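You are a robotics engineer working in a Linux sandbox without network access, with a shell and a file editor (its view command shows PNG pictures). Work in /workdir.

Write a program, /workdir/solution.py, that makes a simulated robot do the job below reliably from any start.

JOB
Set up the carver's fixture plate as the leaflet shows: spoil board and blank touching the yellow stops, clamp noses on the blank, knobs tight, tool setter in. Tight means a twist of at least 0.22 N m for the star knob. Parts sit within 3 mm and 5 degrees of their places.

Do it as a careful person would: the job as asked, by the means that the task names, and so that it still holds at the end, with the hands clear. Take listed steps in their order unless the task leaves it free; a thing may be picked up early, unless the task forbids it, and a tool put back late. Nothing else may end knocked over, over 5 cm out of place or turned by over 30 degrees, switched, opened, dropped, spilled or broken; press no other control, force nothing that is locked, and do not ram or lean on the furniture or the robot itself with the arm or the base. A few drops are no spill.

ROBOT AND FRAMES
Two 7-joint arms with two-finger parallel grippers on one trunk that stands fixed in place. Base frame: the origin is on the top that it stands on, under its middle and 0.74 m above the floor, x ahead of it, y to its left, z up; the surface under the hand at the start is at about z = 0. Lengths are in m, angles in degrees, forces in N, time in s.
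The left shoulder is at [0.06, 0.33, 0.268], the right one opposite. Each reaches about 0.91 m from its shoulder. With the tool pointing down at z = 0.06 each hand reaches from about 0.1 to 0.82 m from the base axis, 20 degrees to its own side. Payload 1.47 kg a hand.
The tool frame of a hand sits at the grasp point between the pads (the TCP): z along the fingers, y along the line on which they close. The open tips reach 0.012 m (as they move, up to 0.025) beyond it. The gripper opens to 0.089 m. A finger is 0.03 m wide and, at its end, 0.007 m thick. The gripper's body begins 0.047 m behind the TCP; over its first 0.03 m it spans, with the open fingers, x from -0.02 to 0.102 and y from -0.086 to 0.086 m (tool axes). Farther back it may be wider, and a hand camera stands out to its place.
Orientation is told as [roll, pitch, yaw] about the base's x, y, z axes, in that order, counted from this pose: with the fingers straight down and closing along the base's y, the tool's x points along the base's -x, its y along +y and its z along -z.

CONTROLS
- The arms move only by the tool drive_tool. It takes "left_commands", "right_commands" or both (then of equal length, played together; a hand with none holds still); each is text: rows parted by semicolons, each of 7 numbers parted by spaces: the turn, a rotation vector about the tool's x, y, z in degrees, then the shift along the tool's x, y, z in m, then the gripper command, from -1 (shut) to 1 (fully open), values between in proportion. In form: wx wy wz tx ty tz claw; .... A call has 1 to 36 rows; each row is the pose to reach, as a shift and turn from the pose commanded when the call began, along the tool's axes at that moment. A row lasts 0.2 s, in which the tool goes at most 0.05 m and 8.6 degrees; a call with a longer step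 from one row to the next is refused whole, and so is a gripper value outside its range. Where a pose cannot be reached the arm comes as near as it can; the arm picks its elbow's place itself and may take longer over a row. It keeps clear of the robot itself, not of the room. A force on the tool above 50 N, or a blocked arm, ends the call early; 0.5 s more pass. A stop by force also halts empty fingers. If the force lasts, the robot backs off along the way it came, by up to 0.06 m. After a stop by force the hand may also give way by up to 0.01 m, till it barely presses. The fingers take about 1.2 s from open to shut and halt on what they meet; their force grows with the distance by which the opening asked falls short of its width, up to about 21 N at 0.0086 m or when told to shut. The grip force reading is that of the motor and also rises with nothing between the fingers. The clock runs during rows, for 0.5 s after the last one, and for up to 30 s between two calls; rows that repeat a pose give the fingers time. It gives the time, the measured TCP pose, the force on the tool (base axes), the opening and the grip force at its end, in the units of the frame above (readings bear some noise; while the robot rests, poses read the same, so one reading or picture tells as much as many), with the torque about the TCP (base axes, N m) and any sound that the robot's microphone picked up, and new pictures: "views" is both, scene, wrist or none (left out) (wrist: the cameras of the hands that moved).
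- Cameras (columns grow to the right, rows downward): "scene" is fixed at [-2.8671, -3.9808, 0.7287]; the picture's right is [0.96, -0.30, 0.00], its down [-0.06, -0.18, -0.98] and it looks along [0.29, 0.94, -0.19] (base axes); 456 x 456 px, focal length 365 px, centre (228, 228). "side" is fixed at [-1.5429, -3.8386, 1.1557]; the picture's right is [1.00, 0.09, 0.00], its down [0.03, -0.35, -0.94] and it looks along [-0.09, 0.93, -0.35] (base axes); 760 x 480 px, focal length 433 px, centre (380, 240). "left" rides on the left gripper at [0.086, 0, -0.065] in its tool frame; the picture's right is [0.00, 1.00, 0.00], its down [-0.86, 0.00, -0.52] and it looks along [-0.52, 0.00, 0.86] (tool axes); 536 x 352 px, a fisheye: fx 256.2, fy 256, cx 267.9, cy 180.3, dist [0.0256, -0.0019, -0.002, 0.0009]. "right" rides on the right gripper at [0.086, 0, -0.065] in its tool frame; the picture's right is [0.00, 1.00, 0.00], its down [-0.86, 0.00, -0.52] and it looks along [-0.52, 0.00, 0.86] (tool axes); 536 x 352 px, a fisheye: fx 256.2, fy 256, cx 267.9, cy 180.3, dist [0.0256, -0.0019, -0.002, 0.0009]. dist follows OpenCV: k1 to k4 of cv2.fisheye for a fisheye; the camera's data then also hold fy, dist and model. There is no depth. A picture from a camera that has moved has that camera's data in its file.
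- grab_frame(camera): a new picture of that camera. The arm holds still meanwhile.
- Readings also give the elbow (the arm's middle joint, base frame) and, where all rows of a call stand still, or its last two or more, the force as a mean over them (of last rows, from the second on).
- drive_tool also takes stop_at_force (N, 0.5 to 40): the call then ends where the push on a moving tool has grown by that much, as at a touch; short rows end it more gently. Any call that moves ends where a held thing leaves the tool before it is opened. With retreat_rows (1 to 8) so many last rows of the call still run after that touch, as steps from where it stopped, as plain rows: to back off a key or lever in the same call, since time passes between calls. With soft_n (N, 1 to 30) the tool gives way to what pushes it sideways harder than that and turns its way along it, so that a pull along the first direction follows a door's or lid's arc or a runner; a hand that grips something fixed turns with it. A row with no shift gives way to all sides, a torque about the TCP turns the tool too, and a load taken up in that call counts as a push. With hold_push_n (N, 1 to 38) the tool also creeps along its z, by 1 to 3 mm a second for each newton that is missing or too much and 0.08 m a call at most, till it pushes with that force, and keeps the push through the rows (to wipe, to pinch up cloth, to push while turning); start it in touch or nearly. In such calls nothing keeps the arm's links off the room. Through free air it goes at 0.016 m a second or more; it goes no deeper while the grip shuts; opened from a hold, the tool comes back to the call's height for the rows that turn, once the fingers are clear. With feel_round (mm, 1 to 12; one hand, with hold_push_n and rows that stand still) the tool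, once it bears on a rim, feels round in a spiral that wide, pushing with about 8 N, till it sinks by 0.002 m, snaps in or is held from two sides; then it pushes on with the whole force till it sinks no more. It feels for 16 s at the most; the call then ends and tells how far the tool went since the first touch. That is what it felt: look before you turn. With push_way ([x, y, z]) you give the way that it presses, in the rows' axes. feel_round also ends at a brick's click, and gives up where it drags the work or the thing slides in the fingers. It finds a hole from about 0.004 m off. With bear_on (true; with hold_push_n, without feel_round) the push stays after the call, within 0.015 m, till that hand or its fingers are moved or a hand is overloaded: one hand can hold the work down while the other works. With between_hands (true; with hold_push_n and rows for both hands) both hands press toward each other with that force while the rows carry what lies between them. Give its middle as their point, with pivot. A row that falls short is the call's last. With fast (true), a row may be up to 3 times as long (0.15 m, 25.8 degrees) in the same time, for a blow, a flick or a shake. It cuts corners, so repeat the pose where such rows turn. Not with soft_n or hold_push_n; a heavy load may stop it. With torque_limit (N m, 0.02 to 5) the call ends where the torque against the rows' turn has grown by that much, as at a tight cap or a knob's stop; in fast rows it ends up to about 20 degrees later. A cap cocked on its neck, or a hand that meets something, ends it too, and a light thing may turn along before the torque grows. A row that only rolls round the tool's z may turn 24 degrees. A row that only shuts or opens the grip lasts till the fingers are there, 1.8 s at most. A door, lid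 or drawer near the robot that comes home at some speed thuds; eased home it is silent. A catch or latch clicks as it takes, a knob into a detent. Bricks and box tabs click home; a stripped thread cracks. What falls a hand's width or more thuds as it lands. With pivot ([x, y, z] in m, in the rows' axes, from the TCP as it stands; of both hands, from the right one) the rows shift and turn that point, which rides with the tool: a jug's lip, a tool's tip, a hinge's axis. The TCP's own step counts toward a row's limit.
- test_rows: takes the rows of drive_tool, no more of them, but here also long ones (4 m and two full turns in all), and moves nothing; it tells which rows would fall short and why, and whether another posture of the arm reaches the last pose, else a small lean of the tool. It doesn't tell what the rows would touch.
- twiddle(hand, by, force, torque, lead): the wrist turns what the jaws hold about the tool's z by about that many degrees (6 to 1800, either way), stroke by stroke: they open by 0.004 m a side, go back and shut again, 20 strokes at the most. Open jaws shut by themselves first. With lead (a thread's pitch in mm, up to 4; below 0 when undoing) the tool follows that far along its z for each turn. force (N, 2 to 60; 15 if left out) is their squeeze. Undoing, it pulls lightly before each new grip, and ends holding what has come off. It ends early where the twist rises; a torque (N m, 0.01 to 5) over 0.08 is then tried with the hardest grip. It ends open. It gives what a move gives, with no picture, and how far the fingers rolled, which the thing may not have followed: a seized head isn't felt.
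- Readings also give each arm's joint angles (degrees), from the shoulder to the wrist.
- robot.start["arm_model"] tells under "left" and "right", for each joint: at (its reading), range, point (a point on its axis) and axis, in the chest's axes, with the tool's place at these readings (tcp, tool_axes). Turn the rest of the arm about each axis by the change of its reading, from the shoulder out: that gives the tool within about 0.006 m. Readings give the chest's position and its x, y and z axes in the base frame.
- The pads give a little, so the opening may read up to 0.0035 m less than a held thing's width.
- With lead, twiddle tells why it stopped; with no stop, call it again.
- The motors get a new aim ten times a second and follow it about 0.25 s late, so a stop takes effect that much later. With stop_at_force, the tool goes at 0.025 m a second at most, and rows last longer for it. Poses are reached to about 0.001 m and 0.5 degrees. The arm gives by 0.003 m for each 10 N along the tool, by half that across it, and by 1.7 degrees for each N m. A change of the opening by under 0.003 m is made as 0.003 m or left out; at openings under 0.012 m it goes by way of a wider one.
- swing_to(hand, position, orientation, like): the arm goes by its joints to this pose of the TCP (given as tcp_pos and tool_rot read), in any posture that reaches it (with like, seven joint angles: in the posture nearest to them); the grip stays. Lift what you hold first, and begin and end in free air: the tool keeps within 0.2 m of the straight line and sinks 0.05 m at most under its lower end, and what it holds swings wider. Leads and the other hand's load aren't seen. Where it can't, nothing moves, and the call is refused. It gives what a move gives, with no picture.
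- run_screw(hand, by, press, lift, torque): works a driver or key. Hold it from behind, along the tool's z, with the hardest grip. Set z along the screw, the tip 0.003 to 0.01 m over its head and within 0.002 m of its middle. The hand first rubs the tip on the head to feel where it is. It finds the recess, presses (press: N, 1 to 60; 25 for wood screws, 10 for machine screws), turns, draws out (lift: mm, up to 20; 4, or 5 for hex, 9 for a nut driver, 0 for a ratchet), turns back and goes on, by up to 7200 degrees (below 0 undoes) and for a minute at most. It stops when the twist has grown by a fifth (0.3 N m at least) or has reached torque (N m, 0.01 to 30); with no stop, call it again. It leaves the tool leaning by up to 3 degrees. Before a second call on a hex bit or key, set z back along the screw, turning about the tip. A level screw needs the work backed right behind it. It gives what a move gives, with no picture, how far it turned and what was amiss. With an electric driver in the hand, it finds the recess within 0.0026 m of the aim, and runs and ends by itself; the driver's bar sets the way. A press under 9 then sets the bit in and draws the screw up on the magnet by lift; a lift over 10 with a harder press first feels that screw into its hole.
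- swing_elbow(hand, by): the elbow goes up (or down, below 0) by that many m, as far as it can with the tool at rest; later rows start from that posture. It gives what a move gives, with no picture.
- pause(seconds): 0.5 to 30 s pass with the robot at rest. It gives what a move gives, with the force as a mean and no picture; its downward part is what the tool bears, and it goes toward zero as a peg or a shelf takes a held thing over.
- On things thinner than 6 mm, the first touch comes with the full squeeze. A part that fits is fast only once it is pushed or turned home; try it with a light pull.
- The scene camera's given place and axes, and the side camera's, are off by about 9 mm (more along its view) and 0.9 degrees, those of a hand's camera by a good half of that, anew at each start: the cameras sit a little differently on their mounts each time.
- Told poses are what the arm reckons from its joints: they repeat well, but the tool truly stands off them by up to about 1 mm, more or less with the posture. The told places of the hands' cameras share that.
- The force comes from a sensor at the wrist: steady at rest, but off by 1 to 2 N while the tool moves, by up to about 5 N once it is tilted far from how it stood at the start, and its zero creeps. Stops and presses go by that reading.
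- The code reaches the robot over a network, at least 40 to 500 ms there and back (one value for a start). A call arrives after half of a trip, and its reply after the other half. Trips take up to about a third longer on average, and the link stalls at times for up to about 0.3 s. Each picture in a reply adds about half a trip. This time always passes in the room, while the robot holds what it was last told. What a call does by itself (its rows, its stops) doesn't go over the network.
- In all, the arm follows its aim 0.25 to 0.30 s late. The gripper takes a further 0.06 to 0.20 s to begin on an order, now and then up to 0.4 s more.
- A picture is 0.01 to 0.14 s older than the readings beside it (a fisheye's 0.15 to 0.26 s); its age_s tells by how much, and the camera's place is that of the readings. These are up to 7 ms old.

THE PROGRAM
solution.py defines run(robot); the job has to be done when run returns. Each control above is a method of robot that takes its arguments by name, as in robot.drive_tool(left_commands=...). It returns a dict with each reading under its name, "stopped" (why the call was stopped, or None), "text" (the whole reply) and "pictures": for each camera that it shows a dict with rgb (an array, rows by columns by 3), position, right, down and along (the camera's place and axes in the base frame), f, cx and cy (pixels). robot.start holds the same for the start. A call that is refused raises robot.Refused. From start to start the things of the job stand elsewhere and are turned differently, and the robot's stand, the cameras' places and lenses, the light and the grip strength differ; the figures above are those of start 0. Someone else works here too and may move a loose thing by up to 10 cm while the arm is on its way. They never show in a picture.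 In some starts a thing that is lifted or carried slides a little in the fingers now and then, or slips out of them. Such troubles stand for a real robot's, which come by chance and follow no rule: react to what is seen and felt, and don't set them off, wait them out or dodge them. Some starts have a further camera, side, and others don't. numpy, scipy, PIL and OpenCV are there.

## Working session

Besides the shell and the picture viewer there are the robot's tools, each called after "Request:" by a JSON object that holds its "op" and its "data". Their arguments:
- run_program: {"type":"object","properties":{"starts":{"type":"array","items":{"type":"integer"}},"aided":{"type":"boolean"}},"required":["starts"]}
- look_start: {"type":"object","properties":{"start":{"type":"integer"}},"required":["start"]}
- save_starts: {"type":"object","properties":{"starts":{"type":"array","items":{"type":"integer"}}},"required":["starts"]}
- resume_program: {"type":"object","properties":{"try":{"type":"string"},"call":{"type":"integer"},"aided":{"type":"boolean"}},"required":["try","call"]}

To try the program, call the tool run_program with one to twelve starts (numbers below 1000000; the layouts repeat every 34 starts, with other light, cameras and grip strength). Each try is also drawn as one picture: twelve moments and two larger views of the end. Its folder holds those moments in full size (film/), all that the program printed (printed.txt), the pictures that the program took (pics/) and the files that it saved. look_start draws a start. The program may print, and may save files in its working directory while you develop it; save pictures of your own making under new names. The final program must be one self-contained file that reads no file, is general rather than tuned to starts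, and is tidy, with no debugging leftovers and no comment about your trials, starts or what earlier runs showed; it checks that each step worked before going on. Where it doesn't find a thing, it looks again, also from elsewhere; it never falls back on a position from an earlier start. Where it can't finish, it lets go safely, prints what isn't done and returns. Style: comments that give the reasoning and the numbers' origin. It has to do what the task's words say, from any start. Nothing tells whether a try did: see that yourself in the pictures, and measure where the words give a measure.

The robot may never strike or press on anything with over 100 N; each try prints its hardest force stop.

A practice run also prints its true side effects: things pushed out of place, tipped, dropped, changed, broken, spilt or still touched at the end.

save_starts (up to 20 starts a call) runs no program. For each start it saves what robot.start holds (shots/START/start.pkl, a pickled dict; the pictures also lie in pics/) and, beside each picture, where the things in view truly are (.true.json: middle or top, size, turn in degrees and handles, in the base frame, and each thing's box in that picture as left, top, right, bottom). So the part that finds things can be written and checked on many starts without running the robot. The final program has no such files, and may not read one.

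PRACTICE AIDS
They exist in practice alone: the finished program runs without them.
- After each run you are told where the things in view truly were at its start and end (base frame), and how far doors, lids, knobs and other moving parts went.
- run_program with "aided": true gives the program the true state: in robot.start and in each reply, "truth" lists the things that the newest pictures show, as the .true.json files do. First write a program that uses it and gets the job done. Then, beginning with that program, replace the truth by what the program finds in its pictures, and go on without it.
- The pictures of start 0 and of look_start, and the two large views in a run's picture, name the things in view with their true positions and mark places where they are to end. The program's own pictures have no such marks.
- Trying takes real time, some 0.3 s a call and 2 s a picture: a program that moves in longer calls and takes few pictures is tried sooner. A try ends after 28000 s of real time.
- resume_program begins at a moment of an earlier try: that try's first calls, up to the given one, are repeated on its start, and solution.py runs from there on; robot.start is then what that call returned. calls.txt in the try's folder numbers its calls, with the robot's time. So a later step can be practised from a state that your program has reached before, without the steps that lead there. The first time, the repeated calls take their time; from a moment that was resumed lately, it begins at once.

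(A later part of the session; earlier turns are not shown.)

```bash
cd /workdir; ls; wc -l src/*; cat build.sh; cat src/a_parts.py
```

```text
__pycache__
ba.pkl
ba.py
ba2.py
base.py
build.sh
cam.py
carve.py
carve_left.pkl
carve_right.pkl
cl.py
col.py
dims.py
e1.py
e2.py
e3.py
e4.py
kin.py
lay.py
lib.py
m6.py
mont.py
mp.py
pics
runs
shots
solution.py
src
start0
t1.py
t10.py
t11.py
t12.py
t13.py
t14.py
t15.py
t16.py
t17.py
t18.py
t2.py
t3.py
t4.py
t5.py
t6.py
t7.py
t8.py
t9.py
v
x_links.py
x_survey.py
xl.pkl
  266 src/a_parts.py
  505 src/b_vision.py
  387 src/c_motion.py
  264 src/d_bench.py
   41 src/dev.py
  122 src/e_plans.py
  373 src/f_job.py
 1958 total
#!/bin/bash
# ./build.sh [final | experiment.py]
cd /workdir
join() { for f in "$@"; do cat $f; echo; echo; done | sed -e :a -e '/^\n*$/{$d;N;ba' -e '}'; }
if [ "$1" = final ]; then join src/[a-z]_*.py > solution.py; else join src/[a-z]_*.py $1 src/dev.py > solution.py; fi
python3 -m py_compile solution.py && wc -l solution.py
"""Set up the carver's fixture plate in the leaflet's order.

Stops, spoil board, blank, heel posts, clamps, knobs and tool setter are found with the hand
cameras by fitting their outlines, carried by whichever arm has room, and seated by touch.
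Lengths are in m and angles in degrees unless a name says otherwise; poses are 4 x 4 matrices.
"""
import collections
import functools
import itertools

import cv2
import numpy as np
from numpy.linalg import inv, norm
from scipy.optimize import least_squares
from scipy.sparse.csgraph import dijkstra
from scipy.spatial import ConvexHull
from scipy.spatial.distance import cdist
from scipy.spatial.transform import Rotation

# ------------------------------------------------------------------------------------ geometry

X, Y, Z = np.eye(3)


class Trouble(Exception):
    """A step did not work out; the message says why."""


def pose(rotation=np.eye(3), position=(0, 0, 0)):
    T = np.eye(4)
    T[:3, :3], T[:3, 3] = rotation, position
    return T


def shift(position):
    return pose(position=position)


def turn(axis, degrees):
    return pose(Rotation.from_rotvec(np.multiply(axis, degrees), degrees=True).as_matrix())


def apply(T, points):
    return np.asarray(points) @ T[:3, :3].T + T[:3, 3]


def unit(v):
    return v / (norm(v, axis=-1, keepdims=True) + 1e-12)


def angle(u, v):
    return np.degrees(np.arccos(np.clip(unit(u) @ unit(v), -1, 1)))


def rotation_between(A, B):
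    """Rotation vector (radians, base axes) that takes pose A's axes to pose B's."""
    return Rotation.from_matrix(B[:3, :3] @ A[:3, :3].T).as_rotvec()


def blend(A, B, share):
    R = Rotation.from_rotvec(share * rotation_between(A, B)).as_matrix() @ A[:3, :3]
    return pose(R, A[:3, 3] + share * (B[:3, 3] - A[:3, 3]))


def ramp(value, low, high):
    return np.clip((value - low) / (high - low), 0, 1)


def disc(radius):
    return cv2.getStructuringElement(cv2.MORPH_ELLIPSE, (2 * radius + 1,) * 2)


def lathe(*profile):
    """Corners of a convex turned body, from (radius, height) pairs."""
    a = np.radians(np.arange(0, 360, 15))
    return np.vstack([np.c_[r * np.cos(a), r * np.sin(a), np.full(len(a), z)] for r, z in profile])


def box(low, high):
    return np.array(list(itertools.product(*zip(low, high))))


def slab(length, width, height):
    return box((-length / 2, -width / 2, 0), (length / 2, width / 2, height))


def beyond(corners, points):
    """How far points lie outside a convex body as seen from above, below zero inside."""
    sides = ConvexHull(corners[:, :2]).equations
    return (points[..., :2] @ sides[:, :2].T + sides[:, 2]).max(-1)


def skin(pieces, spacing=0.004):
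    """Points that cover the surfaces of convex pieces, for clearance checks."""
    points = []
    for piece in pieces:
        for a, b, c in piece[ConvexHull(piece).simplices]:
            n = int(max(norm(b - a), norm(c - a), norm(c - b)) / spacing) + 1
            i, j = np.triu_indices(n + 1)
            points.append(a + np.outer(i / n, b - a) + np.outer((j - i) / n, c - a))
    points = np.vstack(points)
    return points[np.unique(np.round(points / spacing * 1.3), axis=0, return_index=True)[1]]


# ------------------------------------------------------------------------------- the kit's parts
# All sizes are those of the kit, measured from close views with a calibrated hand camera.
# A part's frame has its origin in the middle of its underside and z up as it is fitted.

class Shape:
    """A kind of part.

    pieces: convex bodies in its colour; marks: (corners, facing) of patches in another colour;
    rests: (turn, yaws, rarity) for each way it can lie on a level top;
    pinches: (closing axis, width, point to hold, how far the tips may pass below that point);
    spin: the turn about z after which it looks the same again.
    """

    def __init__(self, name, pieces, rests, pinches=(), spin=360, marks=(), count=1):
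        self.name, self.pieces, self.rests, self.pinches = name, pieces, rests, pinches
        self.spin, self.marks, self.count = spin, marks, count
        self.corners = np.vstack(list(pieces) + [corners for corners, _ in marks])
        self.height = self.corners[:, 2].max()
        self.middle = Z * self.height / 2
        self.radius = norm(self.corners - self.middle, axis=1).max()
        self.skin = skin(pieces)

    def resting(self, turned, xy, level):
        """The pose with the given turn, its middle over xy and its lowest point on level."""
        low = apply(turned, self.corners)[:, 2].min()
        return shift([*(np.asarray(xy[:2]) - apply(turned, self.middle)[:2]), level - low]) @ turned


UPRIGHT, UPSIDE_DOWN, ON_SIDE, ON_END = np.eye(4), turn(X, 180), turn(X, 90), turn(Y, -90)
ROUND = 15
ROUND_RESTS = [(UPRIGHT, [0], 0), (ON_END, range(0, 360, 20), 0.03), (UPSIDE_DOWN, [0], 0.1)]
FLAT_RESTS = [(UPRIGHT, range(0, 180, 10), 0)]
SPIGOT = 0.013


def pin_shape(name, radius, height):
    """The tips end 6 mm above the head's shoulder, and so above the plate."""
    pieces = [lathe((0.0033, 0), (0.0045, 0.002), (0.0045, SPIGOT)), lathe((radius, SPIGOT), (radius, height))]
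    return Shape(name, pieces, ROUND_RESTS, [(Y, 2 * radius, 0.029 * Z, 0.01)], ROUND, count=3)


def board_shape(name, thickness):
    """Held 23 mm off the middle, the fingers come down between the studs and the stops."""
    pinches = [(Y, 0.056, np.array([x, 0, thickness / 2]), 0.003) for x in (0, -0.023, 0.023)]
    return Shape(name, [slab(0.18, 0.056, thickness)], FLAT_RESTS, pinches, 180)


STOP = pin_shape("yellow stop", 0.008, 0.036)
POST = pin_shape("red heel post", 0.011, 0.041)
SPOIL = board_shape("spoil board", 0.010)
BLANK = board_shape("blank", 0.018)
BLOCK = Shape("post block", [slab(0.17, 0.096, 0.02)], FLAT_RESTS)

# The clamp's x points to its bevelled nose; the hole lies off the middle, toward the nose.
CLAMP_HOLE = np.array([0.009, 0, 0])
CLAMP = Shape(
    "strap clamp",
    [np.array([(x, y, z) for y in (-0.012, 0.012)
               for x, z in ((0.041, 0), (0.041, 0.003), (0.028, 0.01), (-0.041, 0.01), (-0.041, 0))])],
    [(UPRIGHT, range(0, 360, 12), 0), (ON_END, range(0, 360, 30), 0.1), (UPSIDE_DOWN, range(0, 360, 12), 0.12),
     (ON_SIDE, range(0, 360, 12), 0.2), (inv(ON_SIDE), range(0, 360, 12), 0.2)],
    [(axis, width, np.array([x, 0, 0.005]), 0.003) for x in (0.009, -0.008, 0.021) for axis, width in ((Y, 0.024), (Z, 0.01))],
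    marks=[(lathe((0.0045, 0.01)) + CLAMP_HOLE, Z), (lathe((0.0045, 0)) + CLAMP_HOLE, -Z)], count=3)

# Six lobes round a core, on a brass hub. The first lobe lies on x, so pads along y meet two each.
KNOB = Shape(
    "star knob",
    [lathe((0.0145, 0.011), (0.0145, 0.023))]
    + [apply(turn(Z, a), lathe((0.005, 0.011), (0.005, 0.023))[::2] + 0.0125 * X) for a in range(0, 360, 60)],
    [(UPRIGHT, range(0, 60, 15), 0), (ON_SIDE, range(0, 360, 30), 0.1), (UPSIDE_DOWN, range(0, 60, 15), 0.12)],
    [(Y, 0.032, 0.017 * Z, 0.008)], 60, [(lathe((0.008, 0), (0.008, 0.011)), -Z)], count=3)

SETTER = Shape("tool setter", [lathe((0.016, 0), (0.016, 0.027))],
               [(UPRIGHT, [0], 0), (ON_END, range(0, 360, 20), 0.1), (UPSIDE_DOWN, [0], 0.2)],
               [(Y, 0.032, 0.02 * Z, 0.007)], ROUND, [(lathe((0.0095, 0.027), (0.0095, 0.031)), Z)])

PINS, BOARDS, WOODS = (STOP, POST), (SPOIL, BLANK), (SPOIL, BLANK, BLOCK)
COLOURS = [(STOP,), (POST,), WOODS, (CLAMP,), (KNOB,), (SETTER,)]
SHAPES = sum(COLOURS, ())

# The plate's frame has its origin on the top face, under the blank's middle, with x toward the
# leaflet and y toward the end stop, as the leaflet's view from above has it.
PLATE_TOP = 0.018
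PLATE_BODY = box((-0.11, -0.145, -PLATE_TOP), (0.11, 0.145, 0))
STOP_HOLES = [(0, 0.0982), (0.0362, 0.05), (0.0362, -0.05)]
POST_HOLES = [(0.088, 0), (-0.088, 0.048), (-0.088, -0.048)]
POCKET = (0.07, -0.108)
STUDS = [(0.05, 0), (-0.05, 0.048), (-0.05, -0.048)]
STUD_HEIGHT = 0.045
STUD_BODIES = [lathe((0.004, 0), (0.004, STUD_HEIGHT)) + (*xy, 0) for xy in STUDS]
PLAIN_HOLES = [(0.088, 0.1), (0.088, 0.05), (0.088, -0.05), (-0.04, 0.125), (-0.04, -0.125),
               (-0.088, 0.1), (-0.088, 0), (-0.088, -0.1)]
# Circles to sight on: (middle, outer radius, the part whose colour it has or None for a dark hole).
RINGS = ([(xy, 0.012, STOP) for xy in STOP_HOLES] + [(xy, 0.012, POST) for xy in POST_HOLES]
         + [(POCKET, 0.0233, SETTER)])
CIRCLES = RINGS + [(xy, 0.0049, None) for xy in PLAIN_HOLES]

# The leaflet leans back on a stand; its frame has its origin in the middle of its foot.
LEAFLET_BODY = np.array([(x, y, z) for y in (-0.21, 0.21) for x, z in ((0, 0), (0.193, 0.265), (0.193, 0))])
LEAFLET_FACES = np.vstack([np.unique(ConvexHull(LEAFLET_BODY).equations.round(6), axis=0), (0, 0, 1, -0.265)])

# The robot's fixed parts as balls (x, y, z, radius): the mast's foot and bracket, its pole, which
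# leans back by 1 in 4, and its head; then the column under a shoulder, from the shoulder's foot.
MAST = np.array([(0, 0, 0.02, 0.055), (0, 0, 0.07, 0.045), (0.04, 0, 0.1, 0.037), (-0.05, 0, 0.1, 0.04)]
                + [(0.03 - z / 4, 0, z, 0.025) for z in np.arange(0.13, 0.77, 0.03)] + [(-0.16, 0, 0.82, 0.07)])
COLUMN = np.array([(0, 0, 0.01, 0.068)] + [(0, 0, z, 0.057) for z in np.arange(0.05, 0.24, 0.045)])

# ------------------------------------------------------------------------------------- the hand

FULL_OPENING = 0.089
PAD_HALF_WIDTH = 0.016
NO_LOAD = np.zeros((0, 3))
# The tool's axes at zero roll, pitch and yaw, and the camera's nominal mount, both as specified.
TOOL_DOWN = pose(np.diag([-1.0, 1, -1]))
CAMERA_MOUNT = pose(np.array([Y, unit(np.array([-0.856, 0, -0.517])), unit(np.array([-0.517, 0, 0.856]))]).T,
                    (0.086, 0, -0.065))


def tip_reach(opening):
    """How far the tips stand beyond the TCP: they swing on links of 55 mm (from touching a top)."""
    return np.sqrt(0.055 ** 2 - ((opening - 0.017) / 2) ** 2) - 0.0296


def hand_boxes(opening):
    """The gripper as (low, high) boxes in its tool frame, sized from the other hand's pictures."""
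    w, tip = opening / 2, tip_reach(opening)
    finger = [((-PAD_HALF_WIDTH, w, tip - 0.04), (PAD_HALF_WIDTH, w + 0.007, tip)),
              ((-0.009, w, tip - 0.042), (0.009, w + 0.0135, tip - 0.007)),
              ((-0.015, w - 0.004, tip - 0.058), (0.015, w + 0.025, tip - 0.04)),
              ((-0.015, 0.02, tip - 0.1), (0.015, min(w + 0.05, 0.087), tip - 0.058))]
    mirrored = [((a[0], -b[1], a[2]), (b[0], -a[1], b[2])) for a, b in finger]
    body = [((-0.024, -0.054, -0.08), (0.034, 0.054, -0.047)),
            ((-0.036, -0.054, -0.17), (0.038, 0.054, -0.08)),
            ((-0.057, -0.02, -0.125), (-0.03, 0.02, -0.078)),
            ((0.035, -0.01, -0.127), (0.08, 0.01, -0.088)),
            ((0.074, -0.016, -0.1), (0.11, 0.016, -0.062)),
            ((-0.046, -0.046, -0.29), (0.046, 0.046, -0.17))]
    return np.array(finger + mirrored + body)


def hand_corners(opening):
    return np.vstack([box(low, high) for low, high in hand_boxes(opening)])


@functools.cache
def hand_skin(*openings):
    """Points all over the hand, with its fingers at each of the openings."""
    fingers = [box(*size) for opening in openings for size in hand_boxes(opening)[:8]]
    return np.vstack([skin(fingers, 0.004), skin([box(*size) for size in hand_boxes(0)[8:]], 0.009),
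                      *(hand_corners(opening) for opening in openings)])


@functools.cache
def hand_shell(opening):
    """A coarser skin, for keeping the hand off the walls and the leaflet."""
    return np.vstack([skin([box(*size) for size in hand_boxes(opening)[:-1]], 0.025), hand_corners(opening)[:-8]])


def tool_pose(position, yaw, pitch=0):
    return shift(position) @ turn(Z, yaw) @ turn(Y, pitch) @ TOOL_DOWN
```

```bash
cd /workdir; cat src/f_job.py
```

```text
# ------------------------------------------------------------------------------- handling a part

# A push that counts as a touch: the force reading is off by up to 2 N while the tool moves.
TOUCH = 4.5
# A push that counts as running into something on a way that should be free.
BUMP = 8
# Near a touch each row goes 1 mm: a stop acts 0.25 s late and the arm gives 0.3 mm for each N.
CREEP = 0.001
# How far a part may be off the planned grip, along and about the tool's axes: just gripped, it
# still stands at the height at which it was seen; once lifted it can slide any way along the pads.
GRIPPED = np.array([0.003, 0.0003, 0.0002, 0.005, 0.01, 0.005])
SLIDING = np.array([0.004, 0.0003, 0.004, 0.005, 0.1, 0.005])


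class Handler:
    """Picks parts up, carries them and sets them down, with whichever arm the plan names."""

    def __init__(self, bench):
        self.bench = bench
        self.part = self.grasp = self.last_look = None

    @property
    def arm(self):
        return self.bench.arm

    @property
    def holding(self):
        return self.part is not None and self.part.held is not None

    def descend(self, tool, above):
        """Come down to a little above a tool pose, ready to stop at anything in the way."""
        arm, target = self.arm, shift(above * Z) @ tool
        over = shift(max(arm.T[2, 3] - target[2, 3], 0) * Z) @ target
        if arm.drive(line(arm.T, over, 0.01) + line(over, target, 0.005), stop_at_force=BUMP):
            raise Trouble("the hand met something on its way down")

    def lower(self, tool, above, below):
        """Creep down through a tool pose until something is felt; tells how far above it that was."""
        self.arm.move(shift(-below * Z) @ tool, CREEP, shift(above * Z) @ tool, stop_at_force=TOUCH)
        return self.arm.T[2, 3] - tool[2, 3]

    def hold(self, held):
        self.part.held, self.part.T = held, self.arm.T @ held
        self.grasp = self.grasp._replace(held=held)
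        self.arm.load = apply(held, self.part.shape.corners)

    def in_hand(self, view, held, leeway):
        """The held part's pose in the tool frame as a view has it, and the misfit."""
        clear = view.clear
        alike = [body for part in self.bench.parts if part is not self.part and part.shape is self.part.shape
                 for body in part.bodies]
        view.clear = clear & ~view.cover(alike, 2)
        T, misfit = fit(self.part.shape, view.tool @ held, [view], leeway, view.tool[:3, :3], (12, 8, 5, 3, 3))
        view.clear = clear
        return inv(view.tool) @ T, misfit

    def pick(self, part, way, grasp):
        arm, self.part, self.grasp = self.arm, part, grasp
        self.descend(way.tool, 0.008)
        if arm.move(way.tool, 2 * CREEP, shift(0.008 * Z) @ way.tool, stop_at_force=BUMP) and arm.T[2, 3] > way.tool[2, 3] + 0.002:
            raise Trouble("the fingers met something beside it")
        # The pads centre the part between them; along them it stays where it was.
        expected = shift((inv(arm.T) @ way.tool)[:3, 3] * (1, 0, 1)) @ grasp.held
        arm.set_opening(0)
        # The pads give by up to 3.5 mm, and a knob is 3 mm wider over two opposite lobes.
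        if not -0.0045 < arm.opening - grasp.width < 0.0035:
            raise Trouble("the fingers did not close on it")
        view = self.bench.look()
        held, misfit = self.in_hand(view, expected, GRIPPED)
        coloured = view.agreement(part.shape, arm.T @ held)[1]
        dev("grip", part.shape.name, arm.side, "tilt", round(angle(way.tool[:3, 2], -Z)), "open", arm.opening, "at", part.middle, "fit", (held - expected)[:3, 3] * 1000, misfit, coloured, "q", np.degrees(arm.q).round().astype(int).tolist())
        if coloured < 0.5 or norm((held - expected)[:3, 3]) > 0.004:
            raise Trouble("it does not sit in the fingers as planned")
        self.hold(blend(expected, held, 0.5))
        self.last_look = self.in_hand(view, part.held, SLIDING)[0]
        if arm.move(shift(0.015 * Z) @ arm.T, 0.005) or arm.rise():
            raise Trouble("it did not come up with the hand")

    def has_slid(self, view):
        """Compare a view with the last one of the held part, so that their common errors cancel."""
        part = self.part
        now, misfit = self.in_hand(view, self.last_look, SLIDING)
        before, after = (view.project(apply(view.tool @ held, part.shape.corners)) for held in (self.last_look, now))
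        moved = np.median(norm(after - before, axis=1))
        coloured = view.agreement(part.shape, view.tool @ now)[1]
        dev("in hand", (now - self.last_look)[:3, 3] * 1000, np.degrees(rotation_between(self.last_look, now))[1], "px", moved, misfit, coloured)
        if self.arm.opening < self.grasp.width - 0.006:
            raise Trouble("it has slipped out of the fingers")
        if moved < 1.5:
            return False
        self.hold(now @ inv(self.last_look) @ part.held)
        self.last_look = now
        return True

    def carry(self, goals, square=False):
        """Bring the held part over the handiest goal; returns that goal and the view from there."""
        for _ in range(3):
            way = plan_delivery(self.arm, self.part.shape, self.grasp, goals, self.bench.relief(without=self.part), square)
            if way is None:
                raise Trouble("there is no room to set it down as it is held")
            goal = way.tool @ self.part.held
            self.bench.send(self.arm, way.posture)
            view = self.bench.look()
            if not self.has_slid(view):
                return goal, view
        raise Trouble("it keeps sliding in the fingers")

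    def let_go(self, slack=0.004):
        part = self.part
        part.T = self.arm.T @ part.held
        self.arm.set_opening(self.grasp.width + 2 * slack)
        part.held, self.arm.load, part.views = None, NO_LOAD, []

    def leave(self):
        if self.arm.rise():
            raise Trouble("the hand caught on something as it rose")

    def lay_by(self):
        """Set the held part down on a bare spot: upright if the grip allows, else lying."""
        arm, part = self.arm, self.part
        self.leave()
        goals = lay_bys(self.bench, part, True)
        if plan_delivery(arm, part.shape, self.grasp, goals, self.bench.relief(without=part)) is None:
            goals = lay_bys(self.bench, part, False)
        tool = self.carry(goals)[0] @ inv(part.held)
        self.descend(tool, 0.006)
        height = self.lower(tool, 0.006, 0.006)
        dev("lay by", height * 1000, part.middle)
        self.let_go(0.006)
        self.leave()
        self.bench.digest(self.bench.look(), part)

    def recover(self):
        """After a mishap: put down what is still held, get clear, and look at what lies below."""
        arm, part = self.arm, self.part
        if self.holding and arm.opening > self.grasp.width - 0.006:
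            return self.lay_by()
        if self.holding:
            self.bench.parts.remove(part)
            part.held, arm.load = None, NO_LOAD
        if arm.opening > arm.aim + 0.003:
            arm.set_opening(arm.opening + 0.008)
        self.leave()
        arm.set_opening(max(arm.aim, 0.04))
        self.bench.digest(self.bench.look(), part)


# --------------------------------------------------------------------------------------- the job

POCKET_DEPTH = 0.008
STACK = SPOIL.height + BLANK.height
Step = collections.namedtuple("Step", "shape place")
# The leaflet's steps in their order, each part with its pose in the plate's frame.
STEPS = ([Step(STOP, shift([*xy, -SPIGOT])) for xy in STOP_HOLES]
         + [Step(SPOIL, turn(Z, 90)), Step(BLANK, shift(SPOIL.height * Z) @ turn(Z, 90))]
         + [Step(POST, shift([*xy, -SPIGOT])) for xy in POST_HOLES]
         + [Step(CLAMP, shift([*xy, STACK]) @ turn(Z, 180 * (xy[0] > 0)) @ shift(-CLAMP_HOLE)) for xy in STUDS]
         + [Step(KNOB, shift([*xy, STACK + CLAMP.height])) for xy in STUDS]
         + [Step(SETTER, shift([*POCKET, -POCKET_DEPTH]))])
# How far above its place a part first meets the rim of its hole or the tip of its stud.
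ENTRY = {STOP: SPIGOT, POST: SPIGOT, SETTER: POCKET_DEPTH, CLAMP: STUD_HEIGHT - STACK,
         KNOB: STUD_HEIGHT - STACK - CLAMP.height}
# Offsets to try where a part does not go in: rings no further apart than the fits are loose.
SEARCH = [r * turn(Z, a)[:3, 0] for r, spacing in ((0, 360), (0.0012, 60), (0.0024, 36)) for a in range(0, 360, spacing)]
# The studs' pitch in mm, and a twist with a good margin over the 0.22 N m that counts as tight.
PITCH, TIGHT = 1.25, 0.3


class Job(Handler):
    def __init__(self, robot):
        super().__init__(Bench(robot))
        self.fitted = [None] * len(STEPS)

    def open_steps(self):
        return [n for n, part in enumerate(self.fitted) if part is None or part.place is None]

    def work(self):
        """Do the first open step until none is left; a step opens again if its part is disturbed."""
        self.bench.get_bearings()
        self.bench.survey()
        tries, upset = collections.Counter(), False
        while self.open_steps():
            n = self.open_steps()[0]
            tries[n] += 1
            if tries[n] > 14:
                raise Trouble(f"the {STEPS[n].shape.name} could not be put in its place")
            try:
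                if upset:
                    self.recover()
                    upset = False
                if self.fetch(STEPS[n]):
                    self.seat(n)
                else:
                    self.lay_by()
            except Trouble as trouble:
                print(f"{STEPS[n].shape.name}: {trouble}.")
                upset = True

    def goals(self, step):
        spin = ROUND if step.shape is KNOB else step.shape.spin
        # A board is set down 2.5 mm short of the stops and then pushed up to them.
        place = shift(-0.0025 * (X + Y) * (step.shape in BOARDS)) @ step.place
        return [self.bench.plate @ place @ turn(Z, a) for a in range(0, 360, spin)]

    def choose(self, step):
        """The next move as (part, way, grasp, whether it ends in the step's place).

        A part that cannot go there in one move is first stood on a bare spot; one that cannot
        be picked at all has its neighbours cleared away.
        """
        bench = self.bench
        footprint = apply(bench.plate @ step.place, step.shape.corners)
        parts = sorted(bench.loose(step.shape), key=lambda part: (not bench.on_plate(part.middle), part is not self.part,
                                                                  part.lean > 30, part.misfit > 0.4))
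        if not parts:
            raise Trouble("none is to be seen")
        intruders = [part for part in bench.movable() if beyond(footprint, apply(part.T, part.shape.skin)).min() < 0.004]
        for part in parts:
            if not bench.lying_on(part) and not set(intruders) - {part}:
                plan = plan_move(bench, part, self.goals(step), step.shape is KNOB)
                if plan:
                    return part, *plan, True
        gaps = {part: beyond(np.vstack(part.bodies), apply(parts[0].T, step.shape.skin)).min()
                for part in bench.movable() if part not in parts}
        neighbours = sorted((part for part in gaps if gaps[part] < 0.06), key=gaps.get)
        for part in [*intruders, *bench.lying_on(parts[0]), *parts, *neighbours]:
            for upright in (True, False) if part.lean > 45 else (True,):
                plan = not bench.lying_on(part) and plan_move(bench, part, lay_bys(bench, part, upright))
                if plan:
                    return part, *plan, False
        bench.inspect(parts[0])
        raise Trouble("no hand can get at it")

    def fetch(self, step):
        """Pick up the part that has to move next; tells whether it can go straight to its place."""
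        bench = self.bench
        if not bench.loose(step.shape):
            bench.survey([step.shape], [] if self.part is None else [self.part.middle])
        looked_at = None
        for _ in range(8):
            self.part, way, grasp, direct = self.choose(step)
            # Someone may move things while the arm is on its way, so the last look is from close by.
            ready = looked_at is self.part and way.arm is self.arm and norm((way.tool - self.arm.T)[:2, 3]) < 0.03
            bench.send(way.arm, way.posture, way.opening)
            if ready:
                self.pick(self.part, way, grasp)
                return direct
            bench.digest(bench.look(), self.part)
            if self.part in bench.parts and not self.part.certain:
                bench.inspect(self.part)
            if self.part not in bench.parts:
                raise Trouble("it is no longer where it was")
            looked_at = self.part
        raise Trouble("it does not stay in one place")

    def seat(self, n):
        bench, part, step = self.bench, self.part, STEPS[n]
        goal, view = self.carry(self.goals(step), part.shape is KNOB)
        plate = plate_seen_from(view, bench.plate, goal[:3, 3])
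        dev("plate", (plate - bench.plate)[:3, 3] * 1000)
        tool = plate @ inv(bench.plate) @ goal @ inv(part.held)
        if part.shape in BOARDS:
            self.lay_board(tool)
        elif part.shape is KNOB:
            self.screw_down(tool)
        else:
            self.insert(tool, ENTRY[part.shape])
        self.leave()
        if part.shape in BOARDS:
            for direction in (X, Y, X):
                self.push_boards(direction)
        self.fitted[n], part.place, part.T = part, step.place, bench.plate @ step.place
        self.check(part)

    def insert(self, tool, entry):
        """Feel a pin or the setter into its hole, or a clamp over its stud."""
        self.descend(tool, entry + 0.004)
        for offset in SEARCH:
            aim = shift(offset) @ tool
            height = self.lower(aim, entry + 0.002, 0.003)
            dev("insert", offset * 1000, (self.arm.T - tool)[:3, 3] * 1000, self.arm.force)
            if height < 0.0025:
                return self.let_go()
            self.arm.move(shift((entry + 0.003) * Z) @ aim)
        raise Trouble("it does not go in")

    def lay_board(self, tool):
        self.descend(tool, 0.005)
        height = self.lower(tool, 0.005, 0.004)
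        dev("board", (self.arm.T - tool)[:3, 3] * 1000)
        if height > 0.003:
            raise Trouble("it does not come down flat")
        self.let_go()

    def push_boards(self, direction):
        """Push the boards up to the stops with the edge of the shut fingers.

        The edge spans both boards, so they end flush. Pushed by the blank alone, high above their
        holes, the stops would lean over by 6 degrees; the spoil board meets them at their feet.
        """
        bench = self.bench
        half = abs(apply(turn(Z, 90), SPOIL.corners) @ direction).max()
        tip = -(half + PAD_HALF_WIDTH + 0.008) * direction + (0.003 + tip_reach(0)) * Z
        yaw = np.degrees(np.arctan2(direction[1], direction[0]))
        tools = [bench.plate @ tool_pose(tip, yaw + flip) for flip in (0, 180)]
        options = itertools.chain(*ways(bench.arms, tools, [0, 0], bench.relief(), [0.001]))
        way = min(options, key=lambda way: way.cost + (way.arm is not self.arm), default=None)
        if way is None:
            raise Trouble("there is no room to push it up to the stops")
        bench.send(way.arm, way.posture, 0)
        self.descend(way.tool, 0)
        push = bench.plate[:3, :3] @ direction
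        stopped = self.arm.move(shift(0.013 * push) @ way.tool, 0.6 * CREEP, way.tool, stop_at_force=TOUCH)
        short = 0.008 - (self.arm.T - way.tool)[:3, 3] @ push
        dev("push", direction, bool(stopped), short * 1000, self.arm.force, self.arm.reply[self.arm.side + "_tool_rot"])
        self.arm.move(way.tool)
        self.leave()
        if not stopped or short > 0.002:
            raise Trouble("it does not meet the stops")

    def screw_down(self, tool):
        arm, entry = self.arm, ENTRY[KNOB]
        self.descend(tool, entry + 0.004)
        height = self.lower(tool, entry + 0.004, 0.003 - entry)
        dev("knob on stud", (arm.T - tool)[:3, 3] * 1000, arm.force)
        if abs(height - entry) > 0.0025:
            raise Trouble("it does not meet the stud's tip")
        rolled = 0
        while rolled < 1.5 * 360e3 * entry / PITCH:
            stopped = arm.call("twiddle", hand=arm.side, by=900, lead=PITCH, torque=TIGHT)
            rolled += arm.reply["fingers rolled"]
            dev("twiddle", (arm.T - tool)[:3, 3] * 1000, rolled, stopped, np.degrees(arm.q).round().astype(int).tolist())
            if stopped:
                break
        self.let_go()
        if "torque asked" not in (stopped or ""):
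            raise Trouble("it does not get tight")

    def check(self, newest):
        """Look over the fitted parts; one that two views show astray counts as loose again."""
        bench = self.bench
        if self.arm.aim < 0.04:
            self.arm.set_opening(0.04)
        views = [bench.look()]
        for part in [part for part in self.fitted if part is not None and part.place is not None]:
            verdicts = [bench.astray(part, views[-1])]
            while len(verdicts) < 4 and False not in verdicts and verdicts.count(True) < 2 and (part is newest or True in verdicts):
                views.append(bench.look_at(part.middle, 0.2, unlike=views[-2:]))
                verdicts.append(bench.astray(part, views[-1]))
            if verdicts.count(True) >= 2:
                print(f"The {part.shape.name} is not in its place.")
                part.place = None
                bench.digest(views[-1], part)
        bench.digest(views[-1])

    def stand_down(self):
        """Put down what is still held, take both hands clear, and tell what is left undone."""
        for action in [self.recover] * 2 * bool(self.open_steps()) + [arm.retire for arm in self.bench.arms]:
            try:
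                action()
            except Trouble as trouble:
                print(f"While standing down: {trouble}.")
        undone = [STEPS[n].shape.name for n in self.open_steps()]
        print("Not done: " + ", ".join(undone) + "." if undone else "The fixture is set up.")


def run(robot):
    job = Job(robot)
    try:
        job.work()
    except Trouble as trouble:
        print(f"Giving up: {trouble}.")
    job.stand_down()
```

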